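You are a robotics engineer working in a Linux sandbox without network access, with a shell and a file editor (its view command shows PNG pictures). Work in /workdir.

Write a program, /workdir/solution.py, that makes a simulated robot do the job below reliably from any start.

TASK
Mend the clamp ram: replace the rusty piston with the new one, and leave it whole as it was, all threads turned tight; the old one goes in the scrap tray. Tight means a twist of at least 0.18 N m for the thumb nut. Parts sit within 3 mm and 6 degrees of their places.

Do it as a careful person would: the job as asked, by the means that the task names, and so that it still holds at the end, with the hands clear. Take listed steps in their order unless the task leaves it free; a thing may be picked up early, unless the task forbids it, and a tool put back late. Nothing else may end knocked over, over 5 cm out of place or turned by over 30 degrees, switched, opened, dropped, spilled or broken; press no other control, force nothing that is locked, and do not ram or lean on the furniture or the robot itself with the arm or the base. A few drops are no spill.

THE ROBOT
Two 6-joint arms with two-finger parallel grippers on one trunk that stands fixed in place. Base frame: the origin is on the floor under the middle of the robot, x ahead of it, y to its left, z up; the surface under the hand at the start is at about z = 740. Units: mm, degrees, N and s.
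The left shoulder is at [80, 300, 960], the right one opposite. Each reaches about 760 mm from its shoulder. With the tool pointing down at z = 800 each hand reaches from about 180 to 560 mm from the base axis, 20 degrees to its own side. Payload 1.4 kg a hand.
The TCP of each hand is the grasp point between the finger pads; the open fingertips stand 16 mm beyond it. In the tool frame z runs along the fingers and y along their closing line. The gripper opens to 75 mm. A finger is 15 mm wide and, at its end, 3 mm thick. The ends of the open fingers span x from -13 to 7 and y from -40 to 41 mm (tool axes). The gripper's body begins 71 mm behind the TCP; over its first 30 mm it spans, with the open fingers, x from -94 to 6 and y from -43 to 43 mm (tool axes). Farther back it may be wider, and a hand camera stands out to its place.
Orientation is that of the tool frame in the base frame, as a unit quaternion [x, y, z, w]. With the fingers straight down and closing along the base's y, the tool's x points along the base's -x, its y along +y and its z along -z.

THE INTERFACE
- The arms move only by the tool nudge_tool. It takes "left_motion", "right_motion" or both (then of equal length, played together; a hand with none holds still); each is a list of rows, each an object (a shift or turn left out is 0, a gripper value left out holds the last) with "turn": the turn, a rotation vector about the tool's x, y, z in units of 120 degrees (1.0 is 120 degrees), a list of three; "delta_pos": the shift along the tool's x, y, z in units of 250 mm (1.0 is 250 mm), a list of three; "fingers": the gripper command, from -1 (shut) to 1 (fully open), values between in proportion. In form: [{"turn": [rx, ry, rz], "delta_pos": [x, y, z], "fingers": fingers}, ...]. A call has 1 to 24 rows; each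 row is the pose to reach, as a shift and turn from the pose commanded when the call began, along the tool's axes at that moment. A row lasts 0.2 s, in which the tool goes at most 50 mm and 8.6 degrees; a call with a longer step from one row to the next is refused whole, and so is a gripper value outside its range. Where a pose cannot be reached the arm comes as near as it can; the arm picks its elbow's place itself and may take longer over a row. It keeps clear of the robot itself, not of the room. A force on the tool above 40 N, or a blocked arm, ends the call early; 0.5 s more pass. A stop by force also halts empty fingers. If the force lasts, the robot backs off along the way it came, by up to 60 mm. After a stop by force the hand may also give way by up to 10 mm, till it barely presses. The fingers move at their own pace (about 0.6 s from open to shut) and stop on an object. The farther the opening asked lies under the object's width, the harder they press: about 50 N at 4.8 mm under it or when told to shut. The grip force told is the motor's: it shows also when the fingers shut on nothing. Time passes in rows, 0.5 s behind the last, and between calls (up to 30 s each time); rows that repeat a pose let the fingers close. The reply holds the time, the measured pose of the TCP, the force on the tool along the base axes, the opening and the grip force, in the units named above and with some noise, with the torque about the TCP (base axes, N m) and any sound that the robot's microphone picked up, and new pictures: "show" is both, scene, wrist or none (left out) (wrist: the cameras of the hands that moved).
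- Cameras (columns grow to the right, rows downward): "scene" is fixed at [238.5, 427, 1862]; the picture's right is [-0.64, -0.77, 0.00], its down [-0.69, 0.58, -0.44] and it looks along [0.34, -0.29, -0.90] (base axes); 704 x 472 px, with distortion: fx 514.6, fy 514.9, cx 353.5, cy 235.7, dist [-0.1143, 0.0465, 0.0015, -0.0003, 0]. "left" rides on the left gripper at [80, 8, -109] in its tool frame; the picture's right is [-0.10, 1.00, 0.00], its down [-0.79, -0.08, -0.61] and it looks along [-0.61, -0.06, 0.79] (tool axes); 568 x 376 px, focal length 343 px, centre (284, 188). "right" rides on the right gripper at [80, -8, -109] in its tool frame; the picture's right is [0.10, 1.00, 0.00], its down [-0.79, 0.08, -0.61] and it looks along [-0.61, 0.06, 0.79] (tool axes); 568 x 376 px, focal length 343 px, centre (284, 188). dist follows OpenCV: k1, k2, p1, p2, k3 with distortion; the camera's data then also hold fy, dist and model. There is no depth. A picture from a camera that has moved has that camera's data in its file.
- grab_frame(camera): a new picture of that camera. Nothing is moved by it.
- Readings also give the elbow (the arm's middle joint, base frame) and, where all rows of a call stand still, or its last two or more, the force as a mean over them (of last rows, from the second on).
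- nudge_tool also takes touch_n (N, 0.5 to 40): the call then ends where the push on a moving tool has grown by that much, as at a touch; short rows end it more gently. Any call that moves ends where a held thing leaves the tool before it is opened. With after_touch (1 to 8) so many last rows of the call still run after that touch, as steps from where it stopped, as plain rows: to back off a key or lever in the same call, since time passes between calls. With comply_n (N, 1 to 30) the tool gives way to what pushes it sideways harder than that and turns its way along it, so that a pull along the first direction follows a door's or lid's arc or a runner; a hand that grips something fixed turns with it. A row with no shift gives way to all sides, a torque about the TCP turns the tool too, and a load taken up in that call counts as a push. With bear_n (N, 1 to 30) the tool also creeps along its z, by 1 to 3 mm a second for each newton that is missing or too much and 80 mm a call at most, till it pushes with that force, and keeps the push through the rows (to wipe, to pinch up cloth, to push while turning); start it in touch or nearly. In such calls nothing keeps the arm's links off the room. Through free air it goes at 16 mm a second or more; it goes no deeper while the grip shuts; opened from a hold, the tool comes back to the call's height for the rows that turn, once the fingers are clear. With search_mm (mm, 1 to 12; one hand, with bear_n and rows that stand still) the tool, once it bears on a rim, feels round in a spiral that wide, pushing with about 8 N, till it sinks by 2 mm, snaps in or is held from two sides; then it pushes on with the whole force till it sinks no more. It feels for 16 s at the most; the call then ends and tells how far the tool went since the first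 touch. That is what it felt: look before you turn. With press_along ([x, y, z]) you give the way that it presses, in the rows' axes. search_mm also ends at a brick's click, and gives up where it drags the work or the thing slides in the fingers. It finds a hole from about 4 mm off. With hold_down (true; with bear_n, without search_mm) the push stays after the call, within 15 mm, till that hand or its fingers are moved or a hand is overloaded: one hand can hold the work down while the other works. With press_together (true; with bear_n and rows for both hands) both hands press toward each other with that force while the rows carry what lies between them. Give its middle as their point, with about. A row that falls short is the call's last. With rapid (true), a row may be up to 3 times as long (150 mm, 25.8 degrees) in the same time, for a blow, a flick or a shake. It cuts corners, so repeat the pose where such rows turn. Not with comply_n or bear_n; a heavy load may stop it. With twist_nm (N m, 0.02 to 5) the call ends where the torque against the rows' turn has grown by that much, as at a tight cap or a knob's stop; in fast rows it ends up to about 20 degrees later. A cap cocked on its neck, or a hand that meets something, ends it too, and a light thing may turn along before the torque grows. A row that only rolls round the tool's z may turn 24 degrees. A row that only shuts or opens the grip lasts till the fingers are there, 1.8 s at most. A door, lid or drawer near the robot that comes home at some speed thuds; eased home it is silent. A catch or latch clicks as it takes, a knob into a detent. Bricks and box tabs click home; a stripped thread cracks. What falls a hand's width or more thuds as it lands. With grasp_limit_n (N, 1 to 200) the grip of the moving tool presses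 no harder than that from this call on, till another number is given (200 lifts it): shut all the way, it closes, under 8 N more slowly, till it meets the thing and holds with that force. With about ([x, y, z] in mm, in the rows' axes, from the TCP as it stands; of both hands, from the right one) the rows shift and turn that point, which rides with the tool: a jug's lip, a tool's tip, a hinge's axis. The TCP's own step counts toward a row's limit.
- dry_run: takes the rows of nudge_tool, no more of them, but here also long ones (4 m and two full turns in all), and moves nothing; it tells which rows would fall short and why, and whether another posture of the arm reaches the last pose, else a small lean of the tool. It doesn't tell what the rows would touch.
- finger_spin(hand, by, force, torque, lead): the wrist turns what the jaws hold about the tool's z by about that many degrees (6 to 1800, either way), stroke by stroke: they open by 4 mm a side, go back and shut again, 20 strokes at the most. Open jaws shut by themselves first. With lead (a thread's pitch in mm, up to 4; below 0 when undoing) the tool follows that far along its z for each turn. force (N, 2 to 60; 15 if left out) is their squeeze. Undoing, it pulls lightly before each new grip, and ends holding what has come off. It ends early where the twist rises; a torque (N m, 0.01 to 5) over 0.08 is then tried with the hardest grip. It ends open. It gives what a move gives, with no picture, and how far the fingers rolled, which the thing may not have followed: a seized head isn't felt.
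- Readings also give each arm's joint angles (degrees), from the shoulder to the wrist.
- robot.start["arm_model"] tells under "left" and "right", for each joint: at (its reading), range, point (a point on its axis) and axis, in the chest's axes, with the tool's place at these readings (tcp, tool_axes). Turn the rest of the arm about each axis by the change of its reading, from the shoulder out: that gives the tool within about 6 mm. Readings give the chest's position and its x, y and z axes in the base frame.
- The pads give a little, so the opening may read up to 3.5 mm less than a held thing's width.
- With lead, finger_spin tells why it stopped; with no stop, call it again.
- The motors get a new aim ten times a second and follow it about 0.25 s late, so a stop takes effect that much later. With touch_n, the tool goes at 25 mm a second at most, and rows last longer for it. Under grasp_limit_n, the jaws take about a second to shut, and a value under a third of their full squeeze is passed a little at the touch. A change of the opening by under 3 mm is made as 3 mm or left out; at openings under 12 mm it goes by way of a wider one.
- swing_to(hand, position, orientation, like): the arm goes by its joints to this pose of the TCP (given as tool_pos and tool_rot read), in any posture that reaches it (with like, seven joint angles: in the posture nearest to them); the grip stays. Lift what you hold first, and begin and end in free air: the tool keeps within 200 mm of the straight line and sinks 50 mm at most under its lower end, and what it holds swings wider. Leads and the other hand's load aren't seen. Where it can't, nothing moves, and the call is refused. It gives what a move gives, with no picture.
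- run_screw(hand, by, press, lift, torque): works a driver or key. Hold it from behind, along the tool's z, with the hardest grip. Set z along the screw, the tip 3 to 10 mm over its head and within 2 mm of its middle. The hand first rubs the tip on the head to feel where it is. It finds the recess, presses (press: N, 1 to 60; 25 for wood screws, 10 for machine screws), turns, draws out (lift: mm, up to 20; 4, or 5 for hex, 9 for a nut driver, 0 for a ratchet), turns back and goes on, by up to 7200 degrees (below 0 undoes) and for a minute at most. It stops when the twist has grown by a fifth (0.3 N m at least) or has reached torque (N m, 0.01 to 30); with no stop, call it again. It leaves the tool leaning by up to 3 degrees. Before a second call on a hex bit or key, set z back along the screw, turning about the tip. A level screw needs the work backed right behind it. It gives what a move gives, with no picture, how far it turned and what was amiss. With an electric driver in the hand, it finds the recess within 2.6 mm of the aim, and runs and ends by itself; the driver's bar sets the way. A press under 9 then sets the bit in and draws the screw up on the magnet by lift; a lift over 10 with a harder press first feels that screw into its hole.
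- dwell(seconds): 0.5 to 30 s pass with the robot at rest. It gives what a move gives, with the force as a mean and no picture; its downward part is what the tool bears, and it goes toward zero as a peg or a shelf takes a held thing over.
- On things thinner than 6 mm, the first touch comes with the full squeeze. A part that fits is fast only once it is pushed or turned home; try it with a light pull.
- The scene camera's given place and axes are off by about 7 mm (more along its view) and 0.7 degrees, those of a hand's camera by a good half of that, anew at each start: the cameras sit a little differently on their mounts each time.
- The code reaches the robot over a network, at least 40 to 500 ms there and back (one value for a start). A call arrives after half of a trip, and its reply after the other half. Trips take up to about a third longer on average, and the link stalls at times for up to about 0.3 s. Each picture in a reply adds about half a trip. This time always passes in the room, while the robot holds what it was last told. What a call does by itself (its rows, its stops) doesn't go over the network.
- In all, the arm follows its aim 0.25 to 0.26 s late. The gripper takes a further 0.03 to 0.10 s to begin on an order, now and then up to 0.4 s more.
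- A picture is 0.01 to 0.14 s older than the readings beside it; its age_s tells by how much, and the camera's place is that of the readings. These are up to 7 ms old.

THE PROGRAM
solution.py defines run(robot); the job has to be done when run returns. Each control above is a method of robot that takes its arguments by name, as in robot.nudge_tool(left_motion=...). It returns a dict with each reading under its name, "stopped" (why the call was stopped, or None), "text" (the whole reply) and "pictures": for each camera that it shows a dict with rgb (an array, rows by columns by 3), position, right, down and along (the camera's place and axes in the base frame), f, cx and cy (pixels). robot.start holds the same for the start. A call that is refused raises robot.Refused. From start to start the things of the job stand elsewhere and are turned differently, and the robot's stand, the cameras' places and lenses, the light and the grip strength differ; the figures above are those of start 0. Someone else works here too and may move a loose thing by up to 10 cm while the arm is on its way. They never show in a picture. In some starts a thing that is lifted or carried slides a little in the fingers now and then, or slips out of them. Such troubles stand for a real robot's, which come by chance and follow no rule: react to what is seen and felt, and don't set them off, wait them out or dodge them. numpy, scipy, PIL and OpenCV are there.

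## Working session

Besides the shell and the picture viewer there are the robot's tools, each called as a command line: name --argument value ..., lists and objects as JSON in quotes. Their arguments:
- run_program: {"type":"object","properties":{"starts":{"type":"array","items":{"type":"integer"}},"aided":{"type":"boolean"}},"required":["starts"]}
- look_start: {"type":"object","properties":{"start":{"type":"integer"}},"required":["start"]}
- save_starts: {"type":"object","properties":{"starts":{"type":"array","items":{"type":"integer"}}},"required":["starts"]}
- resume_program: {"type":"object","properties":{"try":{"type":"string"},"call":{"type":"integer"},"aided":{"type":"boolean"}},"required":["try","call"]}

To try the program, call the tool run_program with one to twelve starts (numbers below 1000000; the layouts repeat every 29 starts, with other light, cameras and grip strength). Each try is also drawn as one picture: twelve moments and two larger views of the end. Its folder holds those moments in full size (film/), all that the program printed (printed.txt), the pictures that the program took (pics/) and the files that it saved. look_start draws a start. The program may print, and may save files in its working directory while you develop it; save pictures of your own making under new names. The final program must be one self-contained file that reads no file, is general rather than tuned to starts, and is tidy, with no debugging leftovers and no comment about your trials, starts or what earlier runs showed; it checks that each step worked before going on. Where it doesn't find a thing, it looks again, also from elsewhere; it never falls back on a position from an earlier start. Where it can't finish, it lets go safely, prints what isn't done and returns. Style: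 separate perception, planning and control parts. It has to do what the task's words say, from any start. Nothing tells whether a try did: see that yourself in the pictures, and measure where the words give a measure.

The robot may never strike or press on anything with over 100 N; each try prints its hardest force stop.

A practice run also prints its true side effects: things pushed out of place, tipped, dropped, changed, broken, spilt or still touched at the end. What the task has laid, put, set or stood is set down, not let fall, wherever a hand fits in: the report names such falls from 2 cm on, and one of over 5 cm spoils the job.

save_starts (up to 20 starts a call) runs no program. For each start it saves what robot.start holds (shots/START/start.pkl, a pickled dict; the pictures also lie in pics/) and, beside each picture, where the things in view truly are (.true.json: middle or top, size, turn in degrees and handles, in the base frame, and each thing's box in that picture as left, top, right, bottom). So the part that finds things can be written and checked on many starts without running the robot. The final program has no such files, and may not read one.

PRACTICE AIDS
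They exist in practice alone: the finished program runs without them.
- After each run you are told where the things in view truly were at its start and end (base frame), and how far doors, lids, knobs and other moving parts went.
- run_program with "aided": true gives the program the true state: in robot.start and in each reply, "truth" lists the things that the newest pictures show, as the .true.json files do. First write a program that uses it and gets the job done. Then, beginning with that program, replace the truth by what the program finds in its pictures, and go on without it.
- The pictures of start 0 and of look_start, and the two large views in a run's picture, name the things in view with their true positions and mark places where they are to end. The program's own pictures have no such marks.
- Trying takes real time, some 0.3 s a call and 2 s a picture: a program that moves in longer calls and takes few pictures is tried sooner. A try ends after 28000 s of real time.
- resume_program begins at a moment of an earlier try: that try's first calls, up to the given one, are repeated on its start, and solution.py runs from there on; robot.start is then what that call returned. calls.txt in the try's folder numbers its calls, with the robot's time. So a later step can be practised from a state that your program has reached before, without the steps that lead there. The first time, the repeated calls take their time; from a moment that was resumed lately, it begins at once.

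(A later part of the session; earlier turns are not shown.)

```bash
cd /workdir/dev; cat a_geom.py b_model.py
```

```text
"""Mend the clamp ram: strip it, swap the rusty piston for the new one, and build it up again.

All places are kept in the ram's own frame (origin under its middle, on the board; y along its head).
The hand cameras fit solid models to their pictures, which both finds the parts and calibrates the arms.
"""
import copy
import functools
import itertools

import cv2
import numpy as np
from scipy.spatial.distance import cdist
from scipy.spatial.transform import Rotation

# ======================================================================================================
# Geometry
# ======================================================================================================

UP = np.array([0.0, 0.0, 1.0])


def turn(vector):
    """Rotation matrix of a rotation vector given in degrees."""
    return cv2.Rodrigues(np.radians(np.asarray(vector, float)))[0]


def turn_vector(R):
    return np.degrees(Rotation.from_matrix(R).as_rotvec())


def pose(R=None, p=(0, 0, 0)):
    T = np.eye(4)
    if R is not None:
        T[:3, :3] = R
    T[:3, 3] = p
    return T


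def inverse(T):
    return pose(T[:3, :3].T, -T[:3, :3].T @ T[:3, 3])


def apply(T, points):
    return np.asarray(points, float) @ T[:3, :3].T + T[:3, 3]


def shifted(T, shift):
    return pose(T[:3, :3], T[:3, 3] + shift)


def twist_pose(x):
    return pose(turn(x[3:]), x[:3])


def difference(A, B):
    """Shift (mm) and turn (degrees) that take pose B to pose A, along the outer frame's axes."""
    return np.r_[A[:3, 3] - B[:3, 3], turn_vector(A[:3, :3] @ B[:3, :3].T)]


def moved(T, x):
    return pose(turn(x[3:]) @ T[:3, :3], T[:3, 3] + x[:3])


def length(v):
    return float(np.linalg.norm(v))


def wrap(angle, period=360.0):
    return (angle + period / 2) % period - period / 2


def heading_of(T):
    return float(np.degrees(np.arctan2(T[1, 0], T[0, 0])))


def tilt_of(T):
    return float(np.degrees(np.arccos(np.clip(T[2, 2], -1, 1))))


def nearest_axes(T, axes, is_round):
    """The axes of a part's pose, turned about their z as its shape allows to be nearest to `axes`."""
    R = T[:3, :3].T @ axes
    spin = np.degrees(np.arctan2(R[1, 0] - R[0, 1], R[0, 0] + R[1, 1]))
    return T[:3, :3] @ turn([0, 0, spin if is_round else 180 * round(spin / 180)])


def hand_axes(heading, lean=0.0):
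    """Fingers down with the camera behind them, facing `heading`, tips swung forward by `lean`."""
    return turn([0, 0, heading]) @ turn([0, -lean, 0]) @ np.diag([-1.0, 1.0, -1.0])


def ramp(x, low, high):
    return np.clip((x - low) / (high - low), 0, 1)


class Solid:
    """An upright box or cylinder of one colour. The edges of a `blind` solid are not looked for."""

    def __init__(self, is_round, centre, half, heights, colour, blind=False):
        self.is_round, self.colour, self.blind = is_round, colour, blind
        self.centre = np.array([centre[0], centre[1], sum(heights) / 2])
        self.half = np.array([half[0], half[1], (heights[1] - heights[0]) / 2])

    def distance(self, points):
        d = np.abs(points - self.centre) - self.half
        if self.is_round:
            d = np.c_[np.linalg.norm(points[:, :2] - self.centre[:2], axis=1) - self.half[0], d[:, 2]]
        return np.linalg.norm(np.maximum(d, 0), axis=1) + np.minimum(d.max(1), 0)

    def entry(self, origin, rays):
        """Depth (infinite at a miss) and face number where each ray enters the solid."""
        o = origin - self.centre
        with np.errstate(all="ignore"):
            a, b = (-self.half - o) / rays, (self.half - o) / rays
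            near, far = np.minimum(a, b), np.maximum(a, b)
            if self.is_round:
                square, mixed = (rays[:, :2] ** 2).sum(1), rays[:, :2] @ o[:2]
                root = np.sqrt(mixed ** 2 - square * (o[:2] @ o[:2] - self.half[0] ** 2))
                near[:, :2], far[:, :2] = ((-mixed - root) / square)[:, None], ((root - mixed) / square)[:, None]
            depth = near.max(1)
            return np.where((depth < far.min(1)) & (depth > 0), depth, np.inf), near.argmax(1)

    def edges(self, eye, gap):
        """Points `gap` apart on the edges and on the outline seen from `eye`, and their tangents."""
        points, tangents, lines = [], [], []
        if self.is_round:
            radius = self.half[0]
            t = np.linspace(0, 2 * np.pi, max(12, int(2 * np.pi * radius / gap)), endpoint=False)
            for z in (-self.half[2], self.half[2])[self.colour == "hole":]:
                points.append(np.c_[radius * np.cos(t), radius * np.sin(t), np.full(len(t), z)])
                tangents.append(np.c_[-np.sin(t), np.cos(t), 0 * t])
            e = eye[:2] - self.centre[:2]
            if length(e) > radius:
                for side in (-1, 1):
                    a = np.arctan2(e[1], e[0]) + side * np.arccos(radius / length(e))
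                    lines.append((radius * np.array([np.cos(a), np.sin(a), 0]), 2))
        else:
            for axis in range(3):
                for signs in ((0, 1, 1), (0, 1, -1), (0, -1, 1), (0, -1, -1)):
                    lines.append((np.roll(signs, axis) * self.half, axis))
        for middle, axis in lines:
            count = max(2, int(2 * self.half[axis] / gap))
            t = (2 * (np.arange(count) + 0.5) / count - 1) * self.half[axis]
            points.append(middle + np.outer(t, np.eye(3)[axis]))
            tangents.append(np.tile(np.eye(3)[axis], (count, 1)))
        return np.vstack(points) + self.centre, np.vstack(tangents)


def gap_to(points, bodies):
    """Least distance of points from bodies (solids, pose), as far as it matters."""
    least = 60.0
    for solids, T in bodies:
        local = apply(inverse(T), points)
        local = local[np.linalg.norm(local - [0, 0, 50], axis=1) < 125 + least]
        if len(local):
            least = min([least] + [solid.distance(local).min() for solid in solids])
    return least


def block(half_x, half_y, bottom, top, colour, at=(0, 0), blind=False):
    return Solid(False, at, (half_x, half_y), (bottom, top), colour, blind)


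def drum(radius, bottom, top, colour, at=(0, 0), blind=False):
    return Solid(True, at, (radius, radius), (bottom, top), colour, blind)


def hole(radius, level, at=(0, 0)):
    return drum(radius, level - 0.02, level + 0.02, "hole", at)


# ======================================================================================================
# What the things are like (mm; each from its own foot)
# ======================================================================================================

STUD_Y, STUD_TOP, BARREL_TOP, BORE_FLOOR = 45.0, 127.0, 96.0, 30.0
HEAD_SPIGOT, HEAD_HEIGHT, NUT_HEIGHT, PAD_HEIGHT, PISTON_HEIGHT = 6.0, 20.8, 17.7, 25.0, 128.0
HEAD_SEAT = BARREL_TOP - HEAD_SPIGOT
NUT_SEAT = HEAD_SEAT + HEAD_HEIGHT
ROD_TOP = BORE_FLOOR + PISTON_HEIGHT
PAD_SEAT = 144.3

BARREL = [block(53.3, 73.3, 0, 14.8, "blue"), block(26.7, 57.1, 14.8, 27.5, "blue"),
          drum(23.75, 27.5, BARREL_TOP, "steel"), block(10, 4, 16, 26, "brass", (36, 0), blind=True)]
for _s in (-1, 1):
    BARREL += [drum(2.85, 27.5, STUD_TOP, "steel", (0, _s * STUD_Y)),
               drum(4, 14.8, 18, "steel", (42.1, _s * 60)), drum(4, 14.8, 18, "steel", (-42.1, _s * 60)),
               block(6.5, 54.5, 0, 11.8, "dark", (_s * 61.5, 0), blind=True),
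               block(39.5, 6.5, 0, 11.8, "dark", (0, _s * 81.5), blind=True)]
BARREL += [hole(20.95, BARREL_TOP)]
HEAD = [block(24.93, 57.4, HEAD_SPIGOT, HEAD_HEIGHT, "blue"), drum(19, 0, HEAD_SPIGOT, "blue", blind=True),
        hole(6.45, HEAD_HEIGHT), hole(3.4, HEAD_HEIGHT, (0, STUD_Y)), hole(3.4, HEAD_HEIGHT, (0, -STUD_Y))]
NUT = [drum(7.2, 0, 6.9, "brass"), drum(12.77, 6.9, NUT_HEIGHT, "brass"), hole(3.25, NUT_HEIGHT)]
PAD = [drum(14.75, 0, 16.4, "red"), drum(16.85, 16.4, 23.1, "red"), drum(14.5, 23.1, PAD_HEIGHT, "red", blind=True)]
OLD_PISTON, NEW_PISTON = ([drum(19, 0, 20.5, colour), drum(5.9, 20.5, 125.7, colour),
                           drum(4.45, 125.7, PISTON_HEIGHT, colour)] for colour in ("rust", "steel"))
NEW_PISTON += [drum(19.02, 3.7, 16.3, "rust")]
TRAY_FLOOR, TRAY_SHAPE = 4.0, block(55, 85, 0, 30, "yellow")
TRAY = [block(55, 85, 0, TRAY_FLOOR, "yellow")]
for _s in (-1, 1):
    TRAY += [block(1.5, 85, 0, 30, "yellow", (_s * 53.5, 0)), block(55, 1.5, 0, 30, "yellow", (0, _s * 83.5))]
BOARD_LEVEL, TABLE = 752.0, -12.0
BOARD = block(160, 410, TABLE, 0, "grey", (70, 0))
PITCH, THREAD_LENGTH = 1.0, 6.0

# The hand cameras in the tool frame, and one finger's outline from its root to its tip and back.
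MOUNT = {hand: pose(Rotation.from_matrix([[-0.0975 * side, -0.787, -0.6092], [0.9952, -0.077 * side, -0.0597 * side],
                                          [0, -0.6121, 0.7908]]).as_matrix(), (80, 7.8 * side, -109.1))
         for hand, side in (("left", 1), ("right", -1))}
FINGER = np.array([[6, 23.49, -49], [6, 20.71, -42], [6, 16.49, -32], [6, 11.42, -20], [6, 7.36, -10], [6, 5.64, 0],
                   [6, 4.19, 8], [6, 2.74, 16], [6, -0.03, 16], [-4.78, -0.03, 16], [-12.74, 0.07, 8],
                   [-19.68, 0.17, 0], [-29.04, 0.9, -10], [-38.03, 1.5, -20], [-46.8, 2.07, -30]])
PINCH, FULL_OPENING, FULL_SQUEEZE = np.array([-2.0, 0.0, 8.0]), 75.0, 200


class Part:
    """A loose part: its shape, how it is handled, its seat on the ram, and where it is known to be.

    It is gripped `grips[0]` above its foot, or `grips[1]` if it has fallen over, to one of the `tilts`.
    Up to `guided` above its seat it is still on its rod or in its bore; within `play` of its seat it counts as home.
    Its weight draws the arm down by up to `sag`.
    """

    def __init__(self, name, solids, width, grips, seat, guided, tilts=(0,), sag=0, squeeze=FULL_SQUEEZE):
        self.name, self.solids, self.width, self.grips, self.tilts = name, solids, width, grips, tilts
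        self.seat, self.guided, self.sag, self.squeeze = pose(p=seat), guided - seat[2], sag, squeeze
        self.outline = np.vstack([solid.edges(UP, 6)[0] for solid in solids])
        self.height, self.radius = self.outline[:, 2].max(), np.hypot(*self.outline.T[:2]).max()
        self.mark = max(solids, key=lambda solid: solid.half[0])
        self.is_round, self.least_seen = self.mark.is_round, min(0.4 * len(self.outline), 80)
        self.play = 5.0 if self.height > 100 else 2.5
        self.pose, self.seated, self.last_seen = self.seat, True, None

    @property
    def body(self):
        return self.solids, self.pose

    @property
    def level(self):
        return self.pose[2, 3] - self.seat[2, 3]

    @property
    def top(self):
        return apply(self.pose, self.outline)[:, 2].max()

    @property
    def upright(self):
        return tilt_of(self.pose) < 20

    def resting(self, tilt, yaw=0.0):
        """Its pose when it touches level ground so tilted, with its widest piece over the origin."""
        R = turn([0, 0, yaw]) @ turn([0, tilt, 0])
        return pose(R, -(self.outline @ R[2]).min() * UP - R @ self.mark.centre * [1, 1, 0])

    def is_over_seat(self, T):
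        return length((T[:2, 3] - self.seat[:2, 3])) < 4 + self.play

    def lose(self):
        self.last_seen, self.pose, self.seated = self.pose[:3, 3], None, False

    def sit(self, level=0.0):
        """Take it that the part is on the ram, so far above its seat."""
        self.pose, self.seated = shifted(self.seat, level * UP), True


class Scene:
    """What is known of the things. The pad is held gently, since its socket has to stay round."""

    def __init__(self):
        self.pad = Part("rubber pad", PAD, 33.4, (17.5, 16.5), (0, 0, PAD_SEAT), ROD_TOP, (0, 83, 180), squeeze=10)
        self.nuts = [Part(f"{name} thumb nut", NUT, 25.4, (14, 10), (0, y, NUT_SEAT), STUD_TOP, (0, 51, 90, 180))
                     for name, y in (("left", STUD_Y), ("right", -STUD_Y))]
        self.head = Part("ram head", HEAD, 49.8, (14.5, 14.5), (0, 0, HEAD_SEAT), ROD_TOP, sag=14)
        self.old, self.new = (Part(name, solids, 11.4, (106, 80), (0, 0, BORE_FLOOR), BARREL_TOP, (0, 97, 80, 55), 14)
                              for name, solids in (("rusty piston", OLD_PISTON), ("new piston", NEW_PISTON)))
        self.tray = Part("scrap tray", TRAY, 110, (), (0, 0, 0), 0)
        self.parts = [self.pad, *self.nuts, self.head, self.old, self.new, self.tray]
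        self.bad_spots = []
        for part in (self.new, self.tray):
            part.pose, part.seated = None, False

    def ram(self, but=None):
        return [(BARREL, np.eye(4))] + [part.body for part in self.parts if part.seated and part is not but]

    def loose(self, but=None):
        return [part.body for part in self.parts if not part.seated and part.pose is not None and part is not but]

    def bodies(self, but=None):
        return self.ram(but) + self.loose(but)
```

```bash
cd /workdir/dev; cat c_see.py
```

```text
# ======================================================================================================
# Perception
# ======================================================================================================

VIVID = ("blue", "red", "brass", "yellow", "rust")
ALIKE = {"blue": ["blue"], "red": ["red", "rust"], "rust": ["red", "rust", "brass"],
         "brass": ["brass", "yellow"], "yellow": ["brass"]}


def likeness(rgb, colour):
    """How well pixels match a named colour, from 0 to 1."""
    r, g, b = rgb[..., 0], rgb[..., 1], rgb[..., 2]
    total = r + g + b + 20
    if colour == "blue":
        return ramp((b - r) / total, 0.06, 0.12)
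    if colour == "red":
        return ramp((r - g) / total, 0.2, 0.3)
    if colour == "rust":
        return ramp((r - 1.5 * g + 0.5 * b) / total, 0.025, 0.08)
    if colour == "steel":
        return 1 - likeness(rgb, "rust")
    if colour == "yellow":
        return ramp((g - b) / total, 0.14, 0.2)
    glare = ramp(np.minimum(r, g), 215, 240)
    return np.maximum(ramp((g - b) / total, 0.08, 0.15) * ramp((r - b) / total, 0.1, 0.2), glare)


class Picture:
    """One camera picture. `hidden` marks the pixels that the hand itself covers."""

    def __init__(self, data):
        self.rgb = data["rgb"]
        self.image = cv2.GaussianBlur(self.rgb.astype(np.float32), (0, 0), 0.7)
        self.focal, self.middle = data["f"], np.array([data["cx"], data["cy"]]) - 0.5
        axes = Rotation.from_matrix(np.c_[data["right"], data["down"], data["along"]]).as_matrix()
        self.told_pose = pose(axes, data["position"])
        self.lens, self.hidden = data.get("dist"), np.zeros(self.rgb.shape[:2], np.uint8)
        self.camera, self.q, self.sighted = None, None, 0

    def pixels(self, points):
        flat = points[..., :2] / np.maximum(points[..., 2:], 1)
        if self.lens is not None:
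            square = np.minimum((flat ** 2).sum(-1, keepdims=True), 1.5)
            flat = flat * (1 + self.lens[0] * square + self.lens[1] * square ** 2)
        return self.focal * flat + self.middle

    def rays(self, pixels):
        return np.c_[(pixels - self.middle) / self.focal, np.ones(len(pixels))]

    def sample(self, pixels, image=None):
        return cv2.remap(self.image if image is None else image, pixels[..., 0].astype(np.float32),
                         pixels[..., 1].astype(np.float32), cv2.INTER_LINEAR, borderMode=cv2.BORDER_REPLICATE)

    def shows(self, pixels, border=4):
        height, width = self.hidden.shape
        inside = ((pixels > border) & (pixels < [width - 1 - border, height - 1 - border])).all(1)
        inside[inside] = self.hidden[pixels[inside, 1].astype(int), pixels[inside, 0].astype(int)] == 0
        return inside

    def hide_hand(self, mount, opening):
        view = inverse(mount)
        for side in (1, -1):
            outline = np.vstack([[[6, 26, -75]], FINGER, [[-80, 2, -70], [6, 2, -75]]]) + [0, opening / 2, 0]
            cv2.fillPoly(self.hidden, [np.int32(np.round(self.pixels(apply(view, outline * [1, side, 1]))))], 1)
        body = [[8, -90, -57], [8, 90, -57], [8, 90, -90], [8, -90, -90]]
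        cv2.fillPoly(self.hidden, [np.int32(self.pixels(apply(view, body)))], 1)
        self.hidden = cv2.dilate(self.hidden, cv2.getStructuringElement(cv2.MORPH_ELLIPSE, (9, 9)))


def cast(bodies, rays):
    """Depth and face (three numbers a solid, -1 for none) that rays meet. Bodies: (solids, pose in the camera)."""
    depth, face, number = np.full(len(rays), np.inf), np.full(len(rays), -1), 0
    for solids, T in bodies:
        origin, local = inverse(T)[:3, 3], rays @ T[:3, :3]
        for solid in solids:
            d, f = solid.entry(origin, local)
            nearer = d < depth
            depth[nearer], face[nearer] = d[nearer], 3 * number + f[nearer]
            number += 1
    return depth, face


def colours_of(bodies, faces):
    return np.array([solid.colour for solids, _ in bodies for solid in solids] + ["none"])[faces // 3]


def normals(picture, points, tangents):
    along = picture.pixels(points + 0.1 * tangents) - picture.pixels(points)
    size = np.linalg.norm(along, axis=1) + 1e-9
    return np.c_[-along[:, 1], along[:, 0]] / size[:, None], size > 0.02 * picture.focal / points[:, 2]


def visible_edges(picture, targets, others, gap):
    """The targets' edge points in view: place, normal in the picture, and the colours on either side."""
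    points, tangents, owners, number = [], [], [], 0
    for solids, T in targets:
        for solid in solids:
            if not solid.blind:
                p, t = solid.edges(inverse(T)[:3, 3], gap)
                points.append(apply(T, p))
                tangents.append(t @ T[:3, :3].T)
                owners.append(np.full(len(p), number))
            number += 1
    points, tangents, owners = np.vstack(points), np.vstack(tangents), np.concatenate(owners)
    keep = points[:, 2] > 30
    keep[keep] = picture.shows(picture.pixels(points[keep]))
    points, owners = points[keep], owners[keep]
    normal, usable = normals(picture, points, tangents[keep])
    probes = np.vstack([picture.pixels(points) + step * normal for step in (0, -0.4, 0.4, -2.2, 2.2)])
    depth, face = (a.reshape(5, -1) for a in cast(targets + others, picture.rays(probes)))
    keep = (usable & (depth[0] > points[:, 2] - 0.7) & (face[1] != face[2]) & (face[1] == face[3])
            & (face[2] == face[4]) & ((face[1] // 3 == owners) | (face[2] // 3 == owners)))
    return points[keep], normal[keep], colours_of(targets + others, face[1:3, keep])


def seek_edges(picture, pixels, normal, colours, reach):
    """Offset along each normal to the likeliest edge within `reach` pixels, and how much it is trusted."""
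    steps = np.arange(-reach - 2.5, reach + 2.6, 0.5)
    line = pixels[:, None] + steps[None, :, None] * normal[:, None]
    aside = np.c_[normal[:, 1], -normal[:, 0]][:, None]
    profile = (picture.sample(line - aside) + picture.sample(line) + picture.sample(line + aside)) / 3
    slope = np.linalg.norm(profile[:, 2:] - profile[:, :-2], axis=2)
    before, after, steps = profile[:, 1:-9], profile[:, 9:-1], steps[5:-5]
    left, peak, right = slope[:, 3:-5], slope[:, 4:-4], slope[:, 5:-3]
    darker = np.diff(np.isin(colours, ("finger", "hole")).astype(int), axis=0).T
    trust = np.where(darker, ramp(darker * (before.sum(2) - after.sum(2)), 10, 40), 1.0)
    for colour in VIVID:
        first, second = (colours == colour)[..., None] & (darker == 0)
        if first.any() or second.any():
            a, b = likeness(before, colour), likeness(after, colour)
            trust *= np.where(first, a, 1 - 0.8 * a * second) * np.where(second, b, 1 - 0.8 * b * first)
    merit = np.minimum(peak, 25) ** 0.7 * trust * np.exp(-0.5 * (steps / reach) ** 2)
    merit *= (peak >= left) & (peak > right) & (peak > 4)
    best = np.arange(len(pixels)), merit.argmax(1)
    offset = steps[best[1]] + 0.25 * (left - right)[best] / np.minimum((left - 2 * peak + right)[best], -1e-6)
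    weight = (merit[best] > 0) * trust[best] * ramp(peak[best], 3, 14)
    return np.where(weight > 0, offset, 0), weight


class Fit:
    """Result of an edge fit: the correction (in the camera's frame), and how much of the outline supports it.

    An edge between faces of one colour may be too faint to see, so its absence counts little against the `share`.
    """

    def __init__(self, correction, found, share, covariance):
        self.correction, self.found, self.share, self.covariance = correction, found, share, covariance
        self.merit, self.good = found * self.share ** 2, self.share > (0.5 if found < 150 else 0.42) and found > 15


def fit_edges(picture, edges_at, frame, sigma, reaches, start=None):
    """Move edges onto the picture's. `edges_at(correction)` lists them; `sigma` is the leeway along `frame`'s axes."""
    x = np.zeros(6) if start is None else np.array(start, float)
    prior = np.linalg.inv(sigma if np.ndim(sigma) == 2 else np.diag(np.square(sigma)))
    found, share, information = 0, 0.0, prior
    for reach in reaches:
        now = frame @ twist_pose(x)
        points, normal, colours = edges_at(now @ inverse(frame))
        if len(points) < 8:
            found, share = 0, 0.0
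            break
        offset, weight = seek_edges(picture, picture.pixels(points), normal, colours, reach)
        depth = points[:, 2:]
        gradient = np.c_[normal, -(normal * points[:, :2] / depth).sum(1)] * picture.focal / depth
        J = np.c_[gradient @ frame[:3, :3], np.radians(np.cross(points - now[:3, 3], gradient)) @ frame[:3, :3]]
        step = np.zeros(6)
        for scale in (0.6, 0.5, 0.35, 0.25, 0.25, 0.25):
            miss = offset - J @ step
            w = weight / (1 + (miss / max(scale * reach, 0.7)) ** 2) ** 2 * min(1.0, (3 / reach) ** 2)
            information = J.T @ (J * w[:, None]) + prior
            step = np.linalg.solve(information, J.T @ (w * offset) - prior @ x)
        x = np.r_[x[:3] + step[:3], turn_vector(turn(step[3:]) @ turn(x[3:]))]
        met = (np.abs(offset - J @ step) < np.maximum(0.9, 0.5 * picture.focal / depth[:, 0])) & (weight > 0.2)
        faint = (colours[0] == colours[1]) & (weight <= 0.2)
        found, share = int(met.sum()), met.sum() / (len(points) - 0.7 * faint.sum())
    return Fit(frame @ twist_pose(x) @ inverse(frame), found, share, np.linalg.inv(information))


def fit_bodies(picture, targets, others, frame, sigma, reaches=(8, 5, 3, 2, 2), start=None, gap=2.5):
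    """Fit the targets as one rigid group; the others only hide them."""
    def edges_at(correction):
        return visible_edges(picture, [(solids, correction @ T) for solids, T in targets], others, gap)
    return fit_edges(picture, edges_at, frame, sigma, reaches, start)


def colour_shift(picture, targets, others, reach):
    """The shift in the picture (pixels) at which the targets' colours match it best."""
    cell = 4
    height, width = np.array(picture.hidden.shape) // cell
    u, v = np.meshgrid(np.arange(width) * cell + 1.5, np.arange(height) * cell + 1.5)
    _, face = cast(targets + others, picture.rays(np.c_[u.ravel(), v.ravel()]))
    face[face // 3 >= sum(len(solids) for solids, _ in targets)] = -1
    colours = colours_of(targets, face).reshape(u.shape)
    small = cv2.resize(picture.image, (width, height), interpolation=cv2.INTER_AREA)
    shown = 1 - cv2.resize(picture.hidden, (width, height), interpolation=cv2.INTER_NEAREST)
    pad = reach // cell
    merit = -1e-3 * np.hypot(*np.mgrid[-pad:pad + 1, -pad:pad + 1])
    for colour, worth in (("blue", 1), ("red", 3), ("brass", 1), ("yellow", 1)):
        if (colours == colour).sum() > 3:
            seen = np.pad((likeness(small, colour) - 0.4) * shown, pad).astype(np.float32)
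            merit += worth * cv2.matchTemplate(seen, (colours == colour).astype(np.float32), cv2.TM_CCORR)
    row, column = np.unravel_index(merit.argmax(), merit.shape)
    return np.array([column - pad, row - pad]) * float(cell)


def candidates(picture, bodies, region, yaws=(0,), cell=3.0):
    """Where upright bodies may stand, by the colours of their tops: (score, pose), the best first.

    `region` gives the corners (low x, low y, high x, high y) and the level of the ground to be searched.
    """
    x, y = np.meshgrid(np.arange(region[0], region[2], cell), np.arange(region[1], region[3], cell))
    view, scores, count = inverse(picture.camera), np.zeros((len(yaws),) + x.shape, np.float32), 0
    for solid, T in ((solid, T) for solids, T in bodies for solid in solids):
        if solid.colour not in VIVID or solid.blind:
            continue
        top = solid.centre[2] + solid.half[2]
        pixels = picture.pixels(apply(view, np.dstack([x, y, np.full(x.shape, region[4] + T[2, 3] + top)])))
        seen = picture.sample(pixels, likeness(picture.image, solid.colour).astype(np.float32))
        seen *= picture.shows(pixels.reshape(-1, 2), 0).reshape(x.shape)
        steps = int((length(solid.half[:2]) + length(apply(T, solid.centre)[:2]) + 35) / cell)
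        u, v = np.meshgrid(*[np.arange(-steps, steps + 1) * cell] * 2)
        for score, yaw in zip(scores, yaws):
            points = apply(inverse(pose(turn([0, 0, yaw])) @ T), np.c_[u.ravel(), v.ravel(), 0 * u.ravel()])
            points[:, 2] = top
            distance = solid.distance(points).reshape(u.shape)
            inside, around = distance < 0.1, (distance > 15) & (distance < 35)
            score += cv2.filter2D(seen, -1, inside / inside.sum() - around / around.sum())
        count += 1
    best = scores.max(0) / count
    peaks = np.argwhere((best == cv2.dilate(best, np.ones((15, 15)))) & (best > 0.08))
    found = [(best[i, j], pose(turn([0, 0, yaws[scores[:, i, j].argmax()]]), (x[i, j], y[i, j], region[4])))
             for i, j in peaks]
    return sorted(found, key=lambda candidate: -candidate[0])[:5]


def colour_share(picture, points, bodies, colours):
    """The share of these ground points, as far as they are in view, that show one of the colours; else None."""
    points = apply(inverse(picture.camera), points)
    pixels = picture.pixels(points)
    shown = picture.shows(pixels) & (cast(in_view(picture, bodies), picture.rays(pixels))[0] > points[:, 2])
    if shown.sum() < len(points) / 5:
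        return None
    rgb = picture.sample(pixels[shown][None])[0]
    return float((np.max([likeness(rgb, colour) for colour in colours], axis=0) > 0.6).mean())


def find_mount(picture, mount, opening):
    """Where the camera really sits on the hand, from the outline of the fingers. Returns it with the fit."""
    t = np.array([0.15, 0.38, 0.62, 0.85])[:, None]
    line = np.vstack([a + (b - a) * t for a, b in zip(FINGER, FINGER[1:])]) + [0, opening / 2, 0]
    along = np.repeat(np.diff(FINGER, axis=0), len(t), axis=0)
    points = np.vstack([line, line * [1, -1, 1]])
    tangents = np.vstack([along, -along * [1, -1, 1]])
    tangents /= np.linalg.norm(tangents, axis=1)[:, None]
    view = inverse(mount)

    shape = np.zeros(picture.hidden.shape, np.float32)
    for half in np.split(picture.pixels(apply(view, points)), 2):
        cv2.fillPoly(shape, [np.int32(half)], 1)
    shape -= cv2.GaussianBlur(shape, (0, 0), 5)
    shape[int(picture.middle[1]) + 80:] = 0
    darkness = np.pad(-np.log(picture.image.mean(2) + 10), 36, mode="edge")
    merit = cv2.matchTemplate(darkness, shape - shape.mean(), cv2.TM_CCORR)
    row, column = np.unravel_index(merit.argmax(), merit.shape)
    start = np.r_[column - 36, row - 36, 0, 0, 0, 0] * view[2, 3] / picture.focal

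    def edges_at(correction):
        T = correction @ view
        p = apply(T, points)
        keep = picture.shows(picture.pixels(p)) & (picture.pixels(p)[:, 1] < picture.middle[1] + 110)
        return p[keep], normals(picture, p, tangents @ T[:3, :3].T)[0][keep], np.full((2, keep.sum()), "finger")
    fit = fit_edges(picture, edges_at, np.eye(4), [12, 12, 12, 0.9, 0.9, 0.9], (12, 8, 6, 4, 3, 2, 2), start)
    return inverse(fit.correction @ view), fit


def in_view(picture, bodies):
    view = inverse(picture.camera)
    return [(solids, view @ T) for solids, T in bodies]


def finger_bodies(tool, opening):
    """The fingers of a hand as solids, to hide what lies behind them from another camera."""
    return [([block(half_x, 4 + half_x / 4, top - 20, top, "dark", (7 - half_x, side * (opening / 2 + 3 + half_x / 4)))
              for side in (1, -1) for half_x, top in ((13, 17), (22, -3), (31, -23), (40, -43))], tool)]


def prospect(picture, shift, ram, carried):
    """How many points of the ram's outline the camera would see after a shift, past what its hand carries."""
    targets = in_view(picture, [(solids, shifted(T, -shift)) for solids, T in ram])
    return len(visible_edges(picture, targets, in_view(picture, carried), 2.5)[0])


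def fit_camera(picture, ram, others, mount, roughly):
    """Correct the picture's camera pose by the ram's outline. Returns the fit, or None where it is not seen."""
    def attempts():
        if not roughly:
            yield [4, 4, 4, 1, 1, 1], (8, 5, 3, 2, 2), np.zeros(3)
        shift = colour_shift(picture, targets, others, 100 if roughly else 40) * depth / picture.focal
        yield [20, 20, 20, 4, 4, 4] if roughly else [8, 8, 8, 2, 2, 2], (14, 10, 7, 5, 3, 2, 2), np.r_[shift, 0]
        for shift in ((4, 0, 0), (-4, 0, 0), (0, 4, 0), (0, -4, 0)):
            yield [4, 4, 4, 1, 1, 1], (12, 8, 5, 3, 2, 2), np.array(shift)

    view, targets, others = inverse(picture.camera), in_view(picture, ram), in_view(picture, others)
    frame, points = pose(view[:3, :3], inverse(mount)[:3, 3]), visible_edges(picture, targets, others, 2.5)[0]
    if len(points) < 90:
        return None
    depth, best = np.median(points[:, 2]), None
    for sigma, reaches, shift in attempts():
        fit = fit_bodies(picture, targets, others, frame, sigma, reaches, np.r_[frame[:3, :3].T @ shift, 0, 0, 0])
        best = fit if best is None or fit.merit > best.merit else best
        if best.share > 0.6:
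            break
    dbg_fit('ram', picture, best, targets)  # DBG
    if best.share < 0.43 or best.found < 55:
        return None
    picture.camera = picture.camera @ inverse(best.correction)
    return best


def fit_part(picture, part, guess, others, frame, sigma, reaches=(8, 5, 3, 2, 2)):
    """A part's pose near a guess, and the fit. `sigma` is its leeway along the axes of `frame`."""
    target = in_view(picture, [(part.solids, guess)])
    fit = fit_bodies(picture, target, in_view(picture, others), inverse(picture.camera) @ frame, sigma, reaches,
                     gap=1.5 if part.radius < 30 else 2.5)
    dbg_fit(part.name, picture, fit, target)  # DBG
    return picture.camera @ fit.correction @ target[0][1], fit


def fit_nearby(picture, part, guess, others, tries=5):
    """The pose of a part that rests on level ground as guessed and near the guess, and the fit."""
    def fit_from(start):
        frame = pose(p=apply(start, part.mark.centre))
        found, fit = fit_part(picture, part, start, others, frame, [10, 10, 2, 0.7, 0.7, 10], (12, 8, 5, 3, 2, 2))
        fits.append((moved(start, difference(found, start) * [1, 1, 1, 0, 0, 1]), fit))
        return max(fits, key=lambda pair: pair[1].merit)

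    fits = []
    for shift in ((0, 0), (0, -9), (0, 9), (8, 0), (-8, 0))[:tries]:
        best = fit_from(shifted(guess, picture.camera[:3, :2] @ shift * [1, 1, 0]))
        if best[1].share > 0.75:
            return best
    if tries > 1 and 20 < tilt_of(guess) < 160:
        pivot = pose(p=apply(best[0], part.mark.centre))
        for start in [pivot @ pose(turn([0, 0, yaw])) @ inverse(pivot) @ best[0] for yaw in (-9, -4, 4, 9)]:
            best = fit_from(start)
    return best


def colour_match(picture, part, T, others):
    """How well the picture has the part's colours where the part, so placed, would show them; 0 if it is hidden."""
    bodies = in_view(picture, [(part.solids, T)] + others)
    outline = picture.pixels(apply(bodies[0][1], part.outline))
    pixels = np.dstack(np.meshgrid(*np.linspace(outline.min(0), outline.max(0), 60).T)).reshape(-1, 2)
    face = cast(bodies, picture.rays(pixels))[1]
    colours = np.where(picture.shows(pixels) & (face < 3 * len(part.solids)), colours_of(bodies, face), "none")
    rgb = picture.sample(pixels[None])[0]
    matches = {colour: likeness(rgb[colours == colour], colour).mean()
               for colour in (part.mark.colour, "steel") if (colours == colour).sum() > 30}
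    return min(matches.values()) if part.mark.colour in matches else 0.0


def greyed(picture, bodies, colours):
    """A copy of the picture in which the bodies have lost these colours."""
    height, width = picture.hidden.shape
    u, v = np.meshgrid(np.arange(1.5, width, 4), np.arange(1.5, height, 4))
    face = cast(in_view(picture, bodies), picture.rays(np.c_[u.ravel(), v.ravel()]))[1]
    mask = cv2.dilate(np.uint8(np.isin(colours_of(bodies, face), colours).reshape(u.shape)), np.ones((5, 5)))
    result = copy.copy(picture)
    result.image = np.where(cv2.resize(mask, (width, height))[..., None], np.float32(100), picture.image)
    return result


def fit_propped(picture, part, guess, others):
    """The pose of a part that lies about as guessed but is propped up by something, and the fit."""
    centre, fits = apply(guess, part.mark.centre), []
    nearer = (picture.camera[:3, 3] - centre) / (picture.camera[2, 3] - centre[2])
    for tilt, axis in itertools.product((10, 22), guess[:3, :2].T.tolist() + (-guess[:3, :2].T).tolist()):
        frame = pose(p=centre + nearer * part.radius * np.radians(tilt) / 2)
        start = frame @ pose(turn(tilt * np.array(axis))) @ shifted(guess, -centre)
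        fits.append(fit_part(picture, part, start, others, frame, [9, 9, 5, 9, 9, 9], (14, 10, 7, 5, 3, 2, 2)))
    return max(fits, key=lambda pair: pair[1].merit)


def postures_at(picture, part, spot, others):
    """Fits of a part whose widest piece shows at `spot`, on whatever is there and in each way it can lie."""
    eye, fits = picture.camera[:3, 3], []
    ray = apply(spot, part.mark.centre) - eye
    depth, face = cast(in_view(picture, others), (ray @ picture.camera[:3, :3])[None])
    levels = [max(eye[2] + depth[0] * ray[2], 0)] if face[0] >= 0 and face[0] % 3 == 2 else []
    outside = (np.abs(spot[:2, 3] - BOARD.centre[:2]) - BOARD.half[:2]).max()
    for tilt, level in itertools.product(part.tilts, [0] * int(outside < 20) + [TABLE] * int(outside > -10) + levels):
        rough = []
        for yaw in range(0, 360, 24) if tilt % 180 else (heading_of(spot),):
            guess = shifted(part.resting(tilt, yaw), level * UP)
            guess[:2, 3] += (eye + ray * (apply(guess, part.mark.centre) - eye)[2] / ray[2])[:2]
            if gap_to(apply(guess, part.outline), others) > -6 or not tilt:
                rough.append(fit_nearby(picture, part, guess, others, 1))
        for guess, _ in sorted(rough, key=lambda pair: -pair[1].merit)[:2]:
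            fits.append(fit_nearby(picture, part, guess, others))
        if any(fit.share > (0.75 if part.height > 100 else 0.9) and fit.found > part.least_seen for _, fit in fits):
            break
    return fits


def search(picture, part, others):
    """Look all over the board, and on what stands on it, for a part lying in any way: its pose, or None."""
    rest, options = greyed(picture, others, ALIKE[part.mark.colour]), []
    yaws = (0,) if part.is_round else range(0, 180, 15)
    for score, spot in candidates(rest, [([part.mark], np.eye(4))], (-160, -520, 280, 520, 0), yaws)[:3]:
        dbg('cand', score, spot[:3, 3])  # DBG
        fits = postures_at(picture, part, spot, others)
        guess, best = max(fits, key=lambda pair: pair[1].merit)
        if best.share < 0.68 and part.grips:
            propped = fit_propped(picture, part, guess, others)
            if propped[1].share > 0.65 and propped[1].merit > 1.5 * best.merit:
                fits.append(propped)
        for found, fit in fits:
            match = colour_match(rest, part, found, others)
            dbg('   option', tilt_of(found), found[:3, 3], heading_of(found), fit.share, fit.found, match)  # DBG
            if fit.good and fit.found > part.least_seen and match > 0.35:
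                options.append((fit.merit * match * (1.15 if tilt_of(found) < 1 else 1), fit.share, found))
        if any(share > 0.65 for _, share, _ in options):
            break
    return max(options, key=lambda option: option[0])[2] if options else None


def fit_level(picture, part, expected, others):
    """How far above its seat a part on the ram is, likeliest as `expected`; None where it is not there."""
    guesses = [shifted(part.seat, level * UP) for level in (expected, *np.arange(0, part.guided + 3, 4))]
    fits = [fit_part(picture, part, guess, others, guess, [1, 1, 3, 1, 1, 1], (5, 3, 2, 2)) for guess in guesses]
    found, fit = max(fits, key=lambda pair: pair[1].merit * (1.15 if pair is fits[0] else 1))
    return max(found[2, 3] - part.seat[2, 3], 0) if fit.good else None


SLIDES = [(shift, swing) for shift in (0, 8) for swing in (-48, -32, -16, 0, 16, 32, 48)]


def fit_held(picture, part, tool, hold, doubt, others):
    """A held part's pose as its own hand's camera shows it, and the fit. It may have slid or swung in the fingers."""
    frame = tool @ pose(p=PINCH)
    best = fit_part(picture, part, tool @ hold, others, frame, doubt + np.diag([0.5, 0.3, 0.5, 0.2, 0.4, 0.2]) ** 2)
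    for slides, enough in ((((0, 0), (6, 0), (0, 8), (0, -8)), 0.62), (SLIDES, 0.5)):
        for shift, swing in slides if best[1].share < enough else ():
            guess = frame @ twist_pose([0, 0, shift, 0, swing, 0]) @ inverse(frame) @ tool @ hold
            other = fit_part(picture, part, guess, others, frame, [4, 0.7, 4, 1, 6, 1], (12, 8, 5, 3, 2, 2))
            best = other if other[1].merit > 1.6 * best[1].merit + 3 else best
    return best


def fit_watched(picture, part, guess, others):
    """A held part's pose as a camera shows it from the side, or None. Its distance is left as guessed."""
    frame = pose(picture.camera[:3, :3], guess[:3, 3])
    fits = [fit_part(picture, part, shifted(guess, height * UP), others, frame, [2.5, 3, 0.3, 0.2, 0.2, 0.8])
            for height in (0, -4, 4)]
    found, fit = max(fits, key=lambda pair: pair[1].merit)
    return found if fit.share > 0.55 and fit.found > 50 else None
```

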